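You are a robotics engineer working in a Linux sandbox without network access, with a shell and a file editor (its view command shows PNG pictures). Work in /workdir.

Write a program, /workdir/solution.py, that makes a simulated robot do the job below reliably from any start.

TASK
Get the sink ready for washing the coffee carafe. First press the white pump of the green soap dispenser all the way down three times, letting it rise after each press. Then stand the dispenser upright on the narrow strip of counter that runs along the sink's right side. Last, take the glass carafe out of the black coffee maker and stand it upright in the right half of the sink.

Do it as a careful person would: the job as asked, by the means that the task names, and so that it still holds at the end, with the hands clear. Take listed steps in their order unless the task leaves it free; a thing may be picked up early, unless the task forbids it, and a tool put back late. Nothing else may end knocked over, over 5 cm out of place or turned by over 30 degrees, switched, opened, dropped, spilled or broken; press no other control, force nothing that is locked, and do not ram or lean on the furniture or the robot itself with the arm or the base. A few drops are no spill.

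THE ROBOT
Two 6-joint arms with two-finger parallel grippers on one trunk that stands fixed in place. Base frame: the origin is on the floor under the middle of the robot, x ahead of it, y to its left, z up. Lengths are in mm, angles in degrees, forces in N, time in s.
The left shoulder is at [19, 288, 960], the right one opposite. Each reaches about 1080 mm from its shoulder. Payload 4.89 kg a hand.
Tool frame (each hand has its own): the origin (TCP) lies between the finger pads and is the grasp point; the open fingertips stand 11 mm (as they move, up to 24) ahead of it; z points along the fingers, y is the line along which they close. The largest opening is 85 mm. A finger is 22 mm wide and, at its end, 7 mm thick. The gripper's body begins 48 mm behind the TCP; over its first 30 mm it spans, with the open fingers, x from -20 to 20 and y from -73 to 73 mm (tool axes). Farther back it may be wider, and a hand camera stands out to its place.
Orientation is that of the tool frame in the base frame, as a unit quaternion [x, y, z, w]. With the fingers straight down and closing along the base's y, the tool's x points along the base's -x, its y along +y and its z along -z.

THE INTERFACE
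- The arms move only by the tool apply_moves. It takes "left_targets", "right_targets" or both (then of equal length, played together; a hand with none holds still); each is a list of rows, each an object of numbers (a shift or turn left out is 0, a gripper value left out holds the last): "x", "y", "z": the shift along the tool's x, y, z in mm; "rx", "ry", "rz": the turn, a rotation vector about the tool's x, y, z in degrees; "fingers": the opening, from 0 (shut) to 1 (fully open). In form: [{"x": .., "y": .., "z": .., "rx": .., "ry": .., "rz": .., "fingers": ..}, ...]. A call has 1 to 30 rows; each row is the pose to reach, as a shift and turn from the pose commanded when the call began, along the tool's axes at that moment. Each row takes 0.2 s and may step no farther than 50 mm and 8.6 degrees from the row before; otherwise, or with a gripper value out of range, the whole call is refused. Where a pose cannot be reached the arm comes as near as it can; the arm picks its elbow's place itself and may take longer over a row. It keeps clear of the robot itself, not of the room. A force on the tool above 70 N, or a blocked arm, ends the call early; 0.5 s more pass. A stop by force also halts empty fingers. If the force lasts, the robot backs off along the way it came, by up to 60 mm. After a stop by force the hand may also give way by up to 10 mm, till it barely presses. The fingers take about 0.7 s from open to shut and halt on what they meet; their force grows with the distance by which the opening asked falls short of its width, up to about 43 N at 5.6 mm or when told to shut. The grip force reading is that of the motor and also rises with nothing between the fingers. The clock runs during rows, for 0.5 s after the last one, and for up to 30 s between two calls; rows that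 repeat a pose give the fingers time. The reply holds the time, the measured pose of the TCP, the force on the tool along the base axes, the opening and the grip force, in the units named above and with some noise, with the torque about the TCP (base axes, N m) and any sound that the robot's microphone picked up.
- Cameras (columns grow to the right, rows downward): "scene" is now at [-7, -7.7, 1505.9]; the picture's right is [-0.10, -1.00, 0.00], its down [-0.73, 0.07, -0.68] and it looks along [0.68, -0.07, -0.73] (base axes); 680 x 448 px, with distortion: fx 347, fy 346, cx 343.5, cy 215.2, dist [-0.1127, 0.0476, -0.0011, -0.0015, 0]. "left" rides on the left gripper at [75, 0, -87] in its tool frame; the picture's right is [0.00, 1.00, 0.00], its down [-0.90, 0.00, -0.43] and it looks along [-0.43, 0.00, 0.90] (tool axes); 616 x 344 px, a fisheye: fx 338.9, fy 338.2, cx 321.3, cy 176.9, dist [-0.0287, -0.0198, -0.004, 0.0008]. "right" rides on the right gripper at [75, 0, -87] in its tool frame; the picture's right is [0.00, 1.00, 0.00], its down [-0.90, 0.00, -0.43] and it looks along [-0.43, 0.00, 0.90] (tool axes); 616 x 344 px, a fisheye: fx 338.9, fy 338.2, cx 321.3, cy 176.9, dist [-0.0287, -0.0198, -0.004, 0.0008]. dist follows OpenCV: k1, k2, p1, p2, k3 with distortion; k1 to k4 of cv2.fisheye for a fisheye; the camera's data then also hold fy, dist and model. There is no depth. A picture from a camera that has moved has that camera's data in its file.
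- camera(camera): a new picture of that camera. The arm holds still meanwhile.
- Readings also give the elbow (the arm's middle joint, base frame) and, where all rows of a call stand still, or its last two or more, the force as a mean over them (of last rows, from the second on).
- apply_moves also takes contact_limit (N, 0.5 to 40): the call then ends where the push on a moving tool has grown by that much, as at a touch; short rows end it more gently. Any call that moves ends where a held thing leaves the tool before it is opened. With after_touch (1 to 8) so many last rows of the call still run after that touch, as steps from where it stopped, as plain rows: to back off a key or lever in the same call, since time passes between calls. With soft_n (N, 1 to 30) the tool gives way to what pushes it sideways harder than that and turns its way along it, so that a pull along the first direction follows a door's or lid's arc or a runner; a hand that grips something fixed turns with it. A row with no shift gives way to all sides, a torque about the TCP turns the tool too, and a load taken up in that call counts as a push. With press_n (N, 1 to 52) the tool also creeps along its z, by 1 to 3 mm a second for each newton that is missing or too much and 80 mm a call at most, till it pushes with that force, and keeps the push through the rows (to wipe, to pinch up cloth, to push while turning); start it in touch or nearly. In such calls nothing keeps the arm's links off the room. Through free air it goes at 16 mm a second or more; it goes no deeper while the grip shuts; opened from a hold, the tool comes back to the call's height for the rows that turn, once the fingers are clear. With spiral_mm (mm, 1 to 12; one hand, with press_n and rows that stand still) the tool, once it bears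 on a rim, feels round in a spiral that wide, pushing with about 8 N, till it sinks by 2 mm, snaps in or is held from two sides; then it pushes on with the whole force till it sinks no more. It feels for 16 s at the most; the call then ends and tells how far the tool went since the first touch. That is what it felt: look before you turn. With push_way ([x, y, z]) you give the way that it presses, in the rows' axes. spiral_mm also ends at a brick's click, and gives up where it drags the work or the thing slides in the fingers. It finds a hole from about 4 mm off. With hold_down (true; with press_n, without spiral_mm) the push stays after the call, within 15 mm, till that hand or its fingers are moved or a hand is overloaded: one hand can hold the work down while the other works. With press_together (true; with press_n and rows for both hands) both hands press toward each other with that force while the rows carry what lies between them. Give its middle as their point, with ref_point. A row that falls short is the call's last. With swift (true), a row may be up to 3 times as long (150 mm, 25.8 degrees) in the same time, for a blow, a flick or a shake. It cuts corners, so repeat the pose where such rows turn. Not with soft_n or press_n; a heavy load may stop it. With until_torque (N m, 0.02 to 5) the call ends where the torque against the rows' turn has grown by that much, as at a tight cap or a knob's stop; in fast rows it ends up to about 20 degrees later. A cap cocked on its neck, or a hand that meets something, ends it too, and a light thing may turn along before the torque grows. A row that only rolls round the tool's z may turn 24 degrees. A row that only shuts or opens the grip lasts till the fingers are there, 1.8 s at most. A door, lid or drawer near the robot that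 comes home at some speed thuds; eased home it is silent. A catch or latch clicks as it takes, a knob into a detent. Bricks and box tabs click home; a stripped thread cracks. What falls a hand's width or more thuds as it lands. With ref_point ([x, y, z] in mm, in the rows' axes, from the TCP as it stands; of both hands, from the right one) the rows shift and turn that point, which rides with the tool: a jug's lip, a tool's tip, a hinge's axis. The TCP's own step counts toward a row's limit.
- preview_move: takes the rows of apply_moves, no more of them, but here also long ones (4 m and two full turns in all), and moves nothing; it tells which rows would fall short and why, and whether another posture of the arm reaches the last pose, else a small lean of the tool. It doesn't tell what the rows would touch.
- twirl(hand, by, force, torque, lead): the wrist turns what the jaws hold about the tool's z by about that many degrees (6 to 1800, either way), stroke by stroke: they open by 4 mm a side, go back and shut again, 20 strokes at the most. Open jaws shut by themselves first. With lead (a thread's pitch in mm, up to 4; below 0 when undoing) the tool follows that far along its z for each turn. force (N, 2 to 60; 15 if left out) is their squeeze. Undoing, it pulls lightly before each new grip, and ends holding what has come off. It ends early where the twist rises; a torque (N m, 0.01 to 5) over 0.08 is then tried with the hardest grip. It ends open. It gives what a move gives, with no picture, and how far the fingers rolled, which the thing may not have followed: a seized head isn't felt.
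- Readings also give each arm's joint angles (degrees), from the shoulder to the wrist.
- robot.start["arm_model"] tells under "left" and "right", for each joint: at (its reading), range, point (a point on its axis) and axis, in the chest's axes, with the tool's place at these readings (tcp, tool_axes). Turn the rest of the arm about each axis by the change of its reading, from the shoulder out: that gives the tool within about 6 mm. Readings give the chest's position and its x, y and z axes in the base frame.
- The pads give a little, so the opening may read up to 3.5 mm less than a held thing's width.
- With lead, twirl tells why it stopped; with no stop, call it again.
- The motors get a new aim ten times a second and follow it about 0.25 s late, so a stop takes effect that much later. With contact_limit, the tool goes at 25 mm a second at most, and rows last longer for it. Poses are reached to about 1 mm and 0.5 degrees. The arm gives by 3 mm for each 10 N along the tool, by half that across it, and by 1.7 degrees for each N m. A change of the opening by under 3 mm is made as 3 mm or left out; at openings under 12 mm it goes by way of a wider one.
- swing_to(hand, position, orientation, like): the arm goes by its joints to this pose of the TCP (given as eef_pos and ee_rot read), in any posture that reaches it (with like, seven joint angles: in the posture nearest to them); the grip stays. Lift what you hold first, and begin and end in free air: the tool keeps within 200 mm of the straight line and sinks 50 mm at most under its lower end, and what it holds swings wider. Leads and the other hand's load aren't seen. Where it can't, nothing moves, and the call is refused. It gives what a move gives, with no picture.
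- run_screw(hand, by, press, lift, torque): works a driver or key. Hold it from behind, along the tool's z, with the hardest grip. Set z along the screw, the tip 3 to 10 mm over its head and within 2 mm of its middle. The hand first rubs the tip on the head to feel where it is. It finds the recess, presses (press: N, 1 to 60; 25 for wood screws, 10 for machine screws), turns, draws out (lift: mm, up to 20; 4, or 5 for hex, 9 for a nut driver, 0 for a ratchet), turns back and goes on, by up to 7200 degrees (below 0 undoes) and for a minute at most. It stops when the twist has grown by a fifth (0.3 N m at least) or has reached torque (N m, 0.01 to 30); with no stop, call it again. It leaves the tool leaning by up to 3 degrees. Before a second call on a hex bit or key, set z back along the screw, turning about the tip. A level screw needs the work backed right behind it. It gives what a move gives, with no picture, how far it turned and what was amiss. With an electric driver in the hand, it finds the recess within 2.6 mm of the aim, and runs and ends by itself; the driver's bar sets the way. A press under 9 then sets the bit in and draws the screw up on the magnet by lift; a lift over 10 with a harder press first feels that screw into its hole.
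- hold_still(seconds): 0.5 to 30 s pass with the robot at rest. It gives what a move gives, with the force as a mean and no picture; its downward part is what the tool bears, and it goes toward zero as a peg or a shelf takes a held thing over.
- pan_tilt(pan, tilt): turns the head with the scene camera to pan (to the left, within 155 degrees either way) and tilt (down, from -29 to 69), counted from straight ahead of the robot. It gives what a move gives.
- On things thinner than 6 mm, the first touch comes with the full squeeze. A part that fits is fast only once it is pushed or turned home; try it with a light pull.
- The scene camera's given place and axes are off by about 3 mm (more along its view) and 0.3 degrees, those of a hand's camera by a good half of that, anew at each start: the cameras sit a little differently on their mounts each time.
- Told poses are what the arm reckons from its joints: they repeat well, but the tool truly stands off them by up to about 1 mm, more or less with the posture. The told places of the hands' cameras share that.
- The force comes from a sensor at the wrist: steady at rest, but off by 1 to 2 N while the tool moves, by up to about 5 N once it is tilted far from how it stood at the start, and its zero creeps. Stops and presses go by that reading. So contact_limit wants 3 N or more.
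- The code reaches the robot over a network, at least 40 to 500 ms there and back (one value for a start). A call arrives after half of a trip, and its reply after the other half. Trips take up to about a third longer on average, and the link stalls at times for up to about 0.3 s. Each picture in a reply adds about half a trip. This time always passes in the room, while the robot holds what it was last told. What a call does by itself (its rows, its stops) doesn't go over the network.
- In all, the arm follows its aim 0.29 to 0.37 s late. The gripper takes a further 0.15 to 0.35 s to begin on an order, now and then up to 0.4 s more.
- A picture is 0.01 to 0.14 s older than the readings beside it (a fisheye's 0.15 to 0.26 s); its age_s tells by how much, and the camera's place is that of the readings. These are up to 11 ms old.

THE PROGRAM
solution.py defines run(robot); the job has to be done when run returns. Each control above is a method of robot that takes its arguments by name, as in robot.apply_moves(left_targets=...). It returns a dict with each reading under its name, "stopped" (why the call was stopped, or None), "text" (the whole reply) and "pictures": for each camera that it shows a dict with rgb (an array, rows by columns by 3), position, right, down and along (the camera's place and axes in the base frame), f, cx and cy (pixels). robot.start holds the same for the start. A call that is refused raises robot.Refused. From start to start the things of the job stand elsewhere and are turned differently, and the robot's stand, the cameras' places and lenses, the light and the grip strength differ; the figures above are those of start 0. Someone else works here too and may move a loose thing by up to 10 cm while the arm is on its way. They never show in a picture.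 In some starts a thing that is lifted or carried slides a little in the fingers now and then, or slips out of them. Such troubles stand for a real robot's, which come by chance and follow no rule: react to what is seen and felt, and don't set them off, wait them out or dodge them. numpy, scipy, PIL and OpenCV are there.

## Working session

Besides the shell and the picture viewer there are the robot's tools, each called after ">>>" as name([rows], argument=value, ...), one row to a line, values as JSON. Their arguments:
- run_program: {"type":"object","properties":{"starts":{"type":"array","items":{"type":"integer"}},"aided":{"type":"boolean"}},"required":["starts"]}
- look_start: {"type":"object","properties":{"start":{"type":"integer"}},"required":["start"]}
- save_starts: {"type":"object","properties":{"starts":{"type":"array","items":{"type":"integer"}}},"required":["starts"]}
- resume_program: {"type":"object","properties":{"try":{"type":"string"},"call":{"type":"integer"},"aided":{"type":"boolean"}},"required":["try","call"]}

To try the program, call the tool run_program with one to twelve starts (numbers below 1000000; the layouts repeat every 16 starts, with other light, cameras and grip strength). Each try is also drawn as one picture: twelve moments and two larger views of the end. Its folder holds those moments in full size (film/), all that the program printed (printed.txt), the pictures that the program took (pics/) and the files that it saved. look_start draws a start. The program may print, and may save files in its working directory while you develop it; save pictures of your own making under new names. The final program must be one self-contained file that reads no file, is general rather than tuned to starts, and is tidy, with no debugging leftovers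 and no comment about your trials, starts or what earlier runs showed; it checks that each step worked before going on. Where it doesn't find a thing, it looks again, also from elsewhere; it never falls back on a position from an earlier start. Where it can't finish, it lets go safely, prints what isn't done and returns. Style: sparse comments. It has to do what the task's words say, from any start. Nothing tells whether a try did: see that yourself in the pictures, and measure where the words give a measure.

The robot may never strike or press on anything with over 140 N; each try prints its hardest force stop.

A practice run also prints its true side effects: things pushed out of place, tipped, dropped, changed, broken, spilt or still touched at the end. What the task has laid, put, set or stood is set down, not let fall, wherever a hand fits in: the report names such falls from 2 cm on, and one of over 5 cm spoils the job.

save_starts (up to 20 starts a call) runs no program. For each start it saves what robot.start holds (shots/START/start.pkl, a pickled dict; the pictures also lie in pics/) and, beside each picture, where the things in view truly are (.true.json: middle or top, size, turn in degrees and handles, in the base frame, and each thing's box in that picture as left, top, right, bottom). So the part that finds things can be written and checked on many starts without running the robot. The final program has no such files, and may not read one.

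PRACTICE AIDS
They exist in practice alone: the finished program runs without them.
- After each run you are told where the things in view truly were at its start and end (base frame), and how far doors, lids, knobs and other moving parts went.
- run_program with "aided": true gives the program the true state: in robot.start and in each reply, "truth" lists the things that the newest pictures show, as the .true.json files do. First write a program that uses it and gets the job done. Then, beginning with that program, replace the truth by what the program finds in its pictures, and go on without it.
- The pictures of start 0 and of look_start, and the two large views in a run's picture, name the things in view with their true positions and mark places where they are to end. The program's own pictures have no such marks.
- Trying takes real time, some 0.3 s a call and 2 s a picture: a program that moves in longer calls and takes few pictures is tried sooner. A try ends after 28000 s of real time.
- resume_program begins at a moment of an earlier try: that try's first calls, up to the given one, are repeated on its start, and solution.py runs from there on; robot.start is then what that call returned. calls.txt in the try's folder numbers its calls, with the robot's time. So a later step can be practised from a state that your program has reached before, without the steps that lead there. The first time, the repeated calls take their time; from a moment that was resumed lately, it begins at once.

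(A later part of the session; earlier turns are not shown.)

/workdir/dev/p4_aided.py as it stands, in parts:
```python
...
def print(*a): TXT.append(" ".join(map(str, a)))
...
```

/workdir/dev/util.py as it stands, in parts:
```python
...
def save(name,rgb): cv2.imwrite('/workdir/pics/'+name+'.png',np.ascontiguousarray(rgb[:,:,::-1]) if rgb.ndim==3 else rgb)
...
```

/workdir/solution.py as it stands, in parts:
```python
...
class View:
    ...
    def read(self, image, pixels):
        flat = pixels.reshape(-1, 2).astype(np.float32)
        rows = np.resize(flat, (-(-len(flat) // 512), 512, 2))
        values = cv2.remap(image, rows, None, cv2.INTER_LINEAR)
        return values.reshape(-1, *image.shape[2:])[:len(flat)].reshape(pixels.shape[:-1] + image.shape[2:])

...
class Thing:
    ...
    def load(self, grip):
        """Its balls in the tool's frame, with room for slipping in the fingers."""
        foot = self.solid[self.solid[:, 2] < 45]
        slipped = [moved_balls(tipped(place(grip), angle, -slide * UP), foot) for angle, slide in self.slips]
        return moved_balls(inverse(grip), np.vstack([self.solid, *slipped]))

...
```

View /workdir/runs/045_start609/film.png

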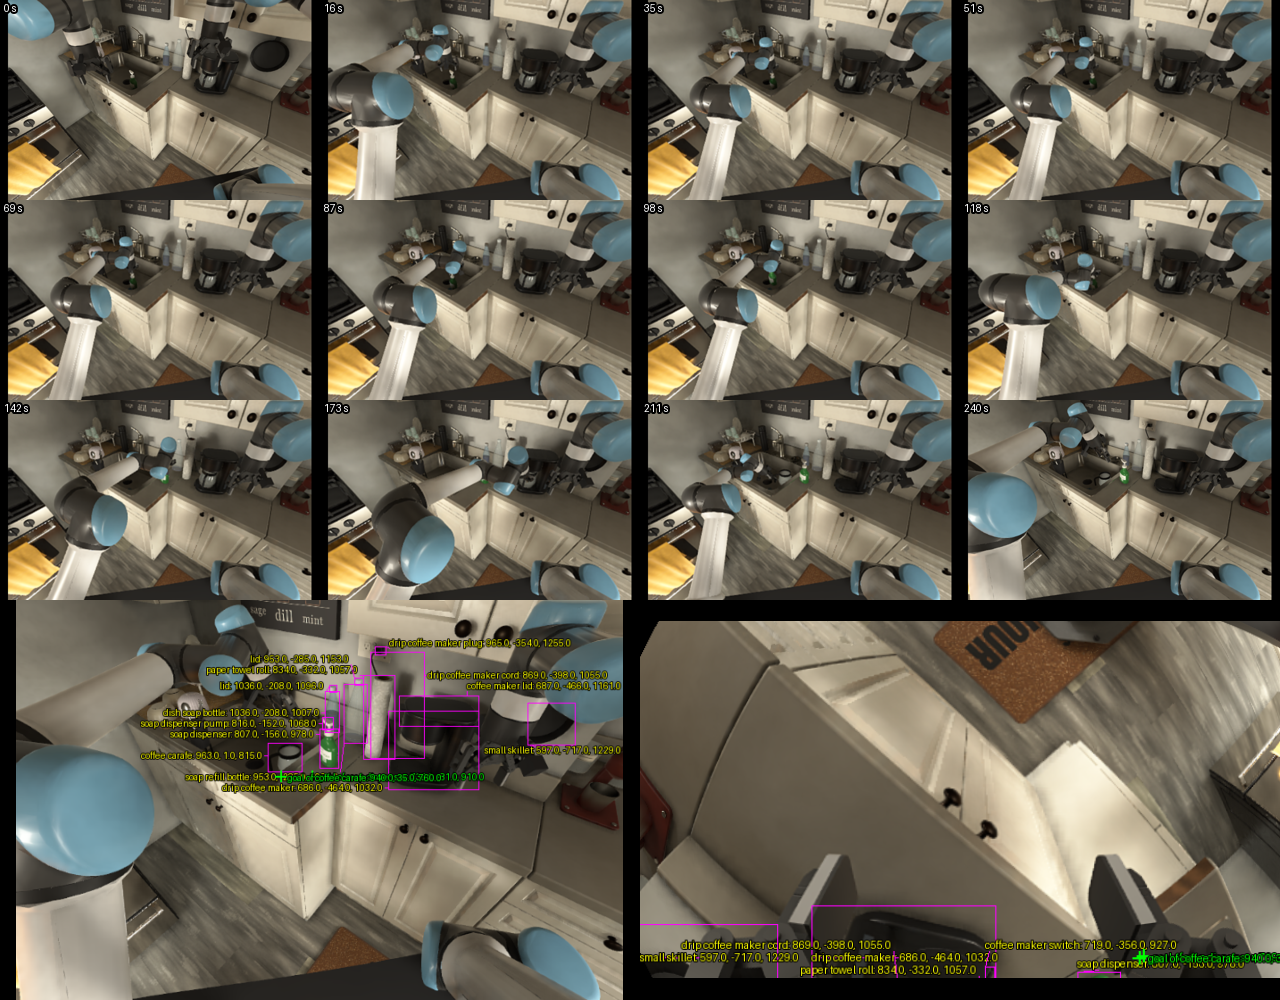

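```bash
cd /workdir/dev; python - <<'E'
from PIL import Image
import numpy as np, json
exec(open('/workdir/solution.py').read())
d='/workdir/runs/045_start609/pics/'
ims=[np.array(Image.open(d+n+'_left.png').convert('RGB'))[::-1,::-1] for n in ('058','063','071','130')]
a=np.vstack([np.hstack(ims[:2]),np.hstack(ims[2:])]); Image.fromarray((255*(a/255.)**.7).astype(np.uint8)).save('o.png')
for n in ('058','063','071','076','080'): print(n,np.round(json.load(open(d+n+'_left.json'))['position']))
E
cmp final_v7.py ../solution.py && echo final_v7; grep -nE "open\(|pickle|truth|import " ../solution.py; grep -n "#" ../solution.py | cut -c1-130
```

```text
058 [846.  24. 929.]
063 [846.  27. 983.]
071 [ 725.   60. 1124.]
076 [805.  79. 908.]
080 [809.  76. 963.]
final_v7
5:import contextlib
6:import itertools
8:import cv2
9:import numpy as np
10:from scipy.spatial.transform import Rotation
15:# ---------------------------------------------------------------- poses
99:# ---------------------------------------------------------------- arm and room models
105:# Kitchen frame: origin under the middle of the strip, x toward the wall, y to the left.
109:    ((350, -3000, 0), (900, 3000, 2500)),      # wall
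110:    ((25, -3000, 1355), (400, -90, 2500)),     # wall cupboards
112:    ((208, -148, 900), (400, -72, 1210)),      # things along the back
115:    ((-130, 520, 700), (20, 700, 1040)),       # cutlery holder and dishes
322:# ---------------------------------------------------------------- grips
384:# ---------------------------------------------------------------- seeing
546:# The dispenser on its flat side, seen from the point under its shoulder; x points to the pump.
558:# The hand's camera sees a held carafe from below, where the glass hides the band.
719:    # The label takes up about a fifth of the green outline.
763:# ---------------------------------------------------------------- moving
796:        # The open fingers' place in the picture tells how the camera sits on its mount.
883:# ---------------------------------------------------------------- the two things
945:        # In a single picture a standing bottle can pass for a lying one.
1040:        # The black handle is lost against the black machine unless the glass is behind it.
1056:        # A little more than rolling takes, so that the edge drags rather than jams.
1080:# ---------------------------------------------------------------- the job
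1321:            # It may touch with one edge only; a light push rights it.
```

View /workdir/dev/o.png

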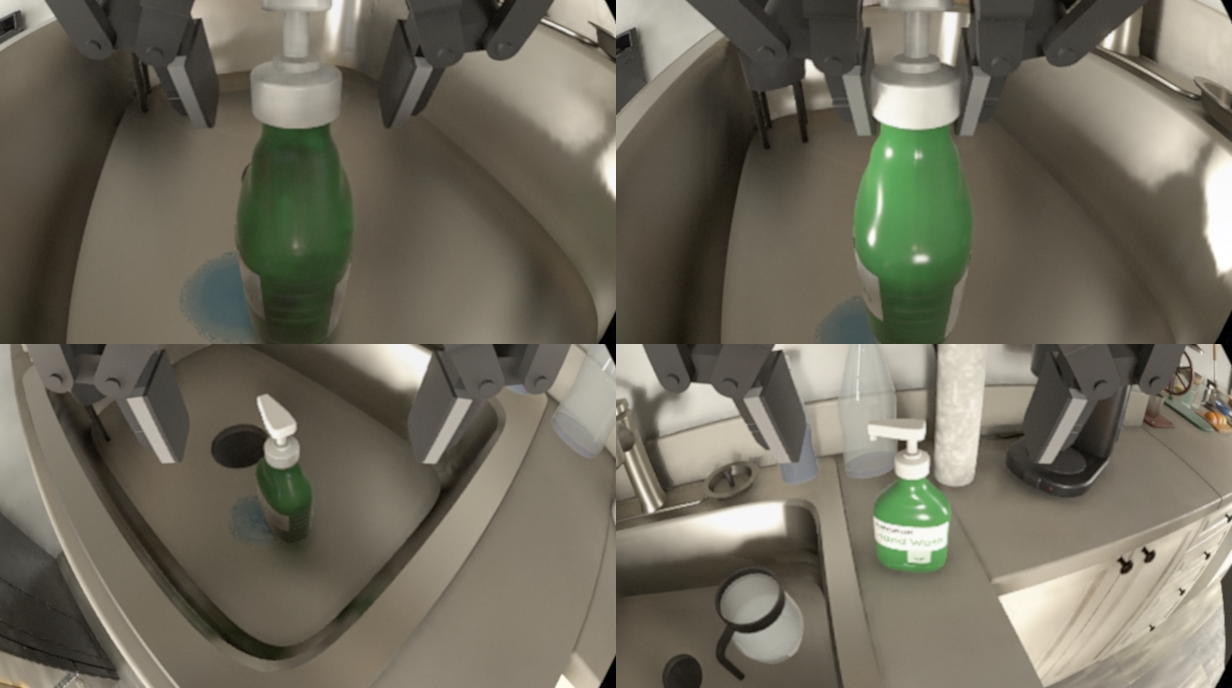

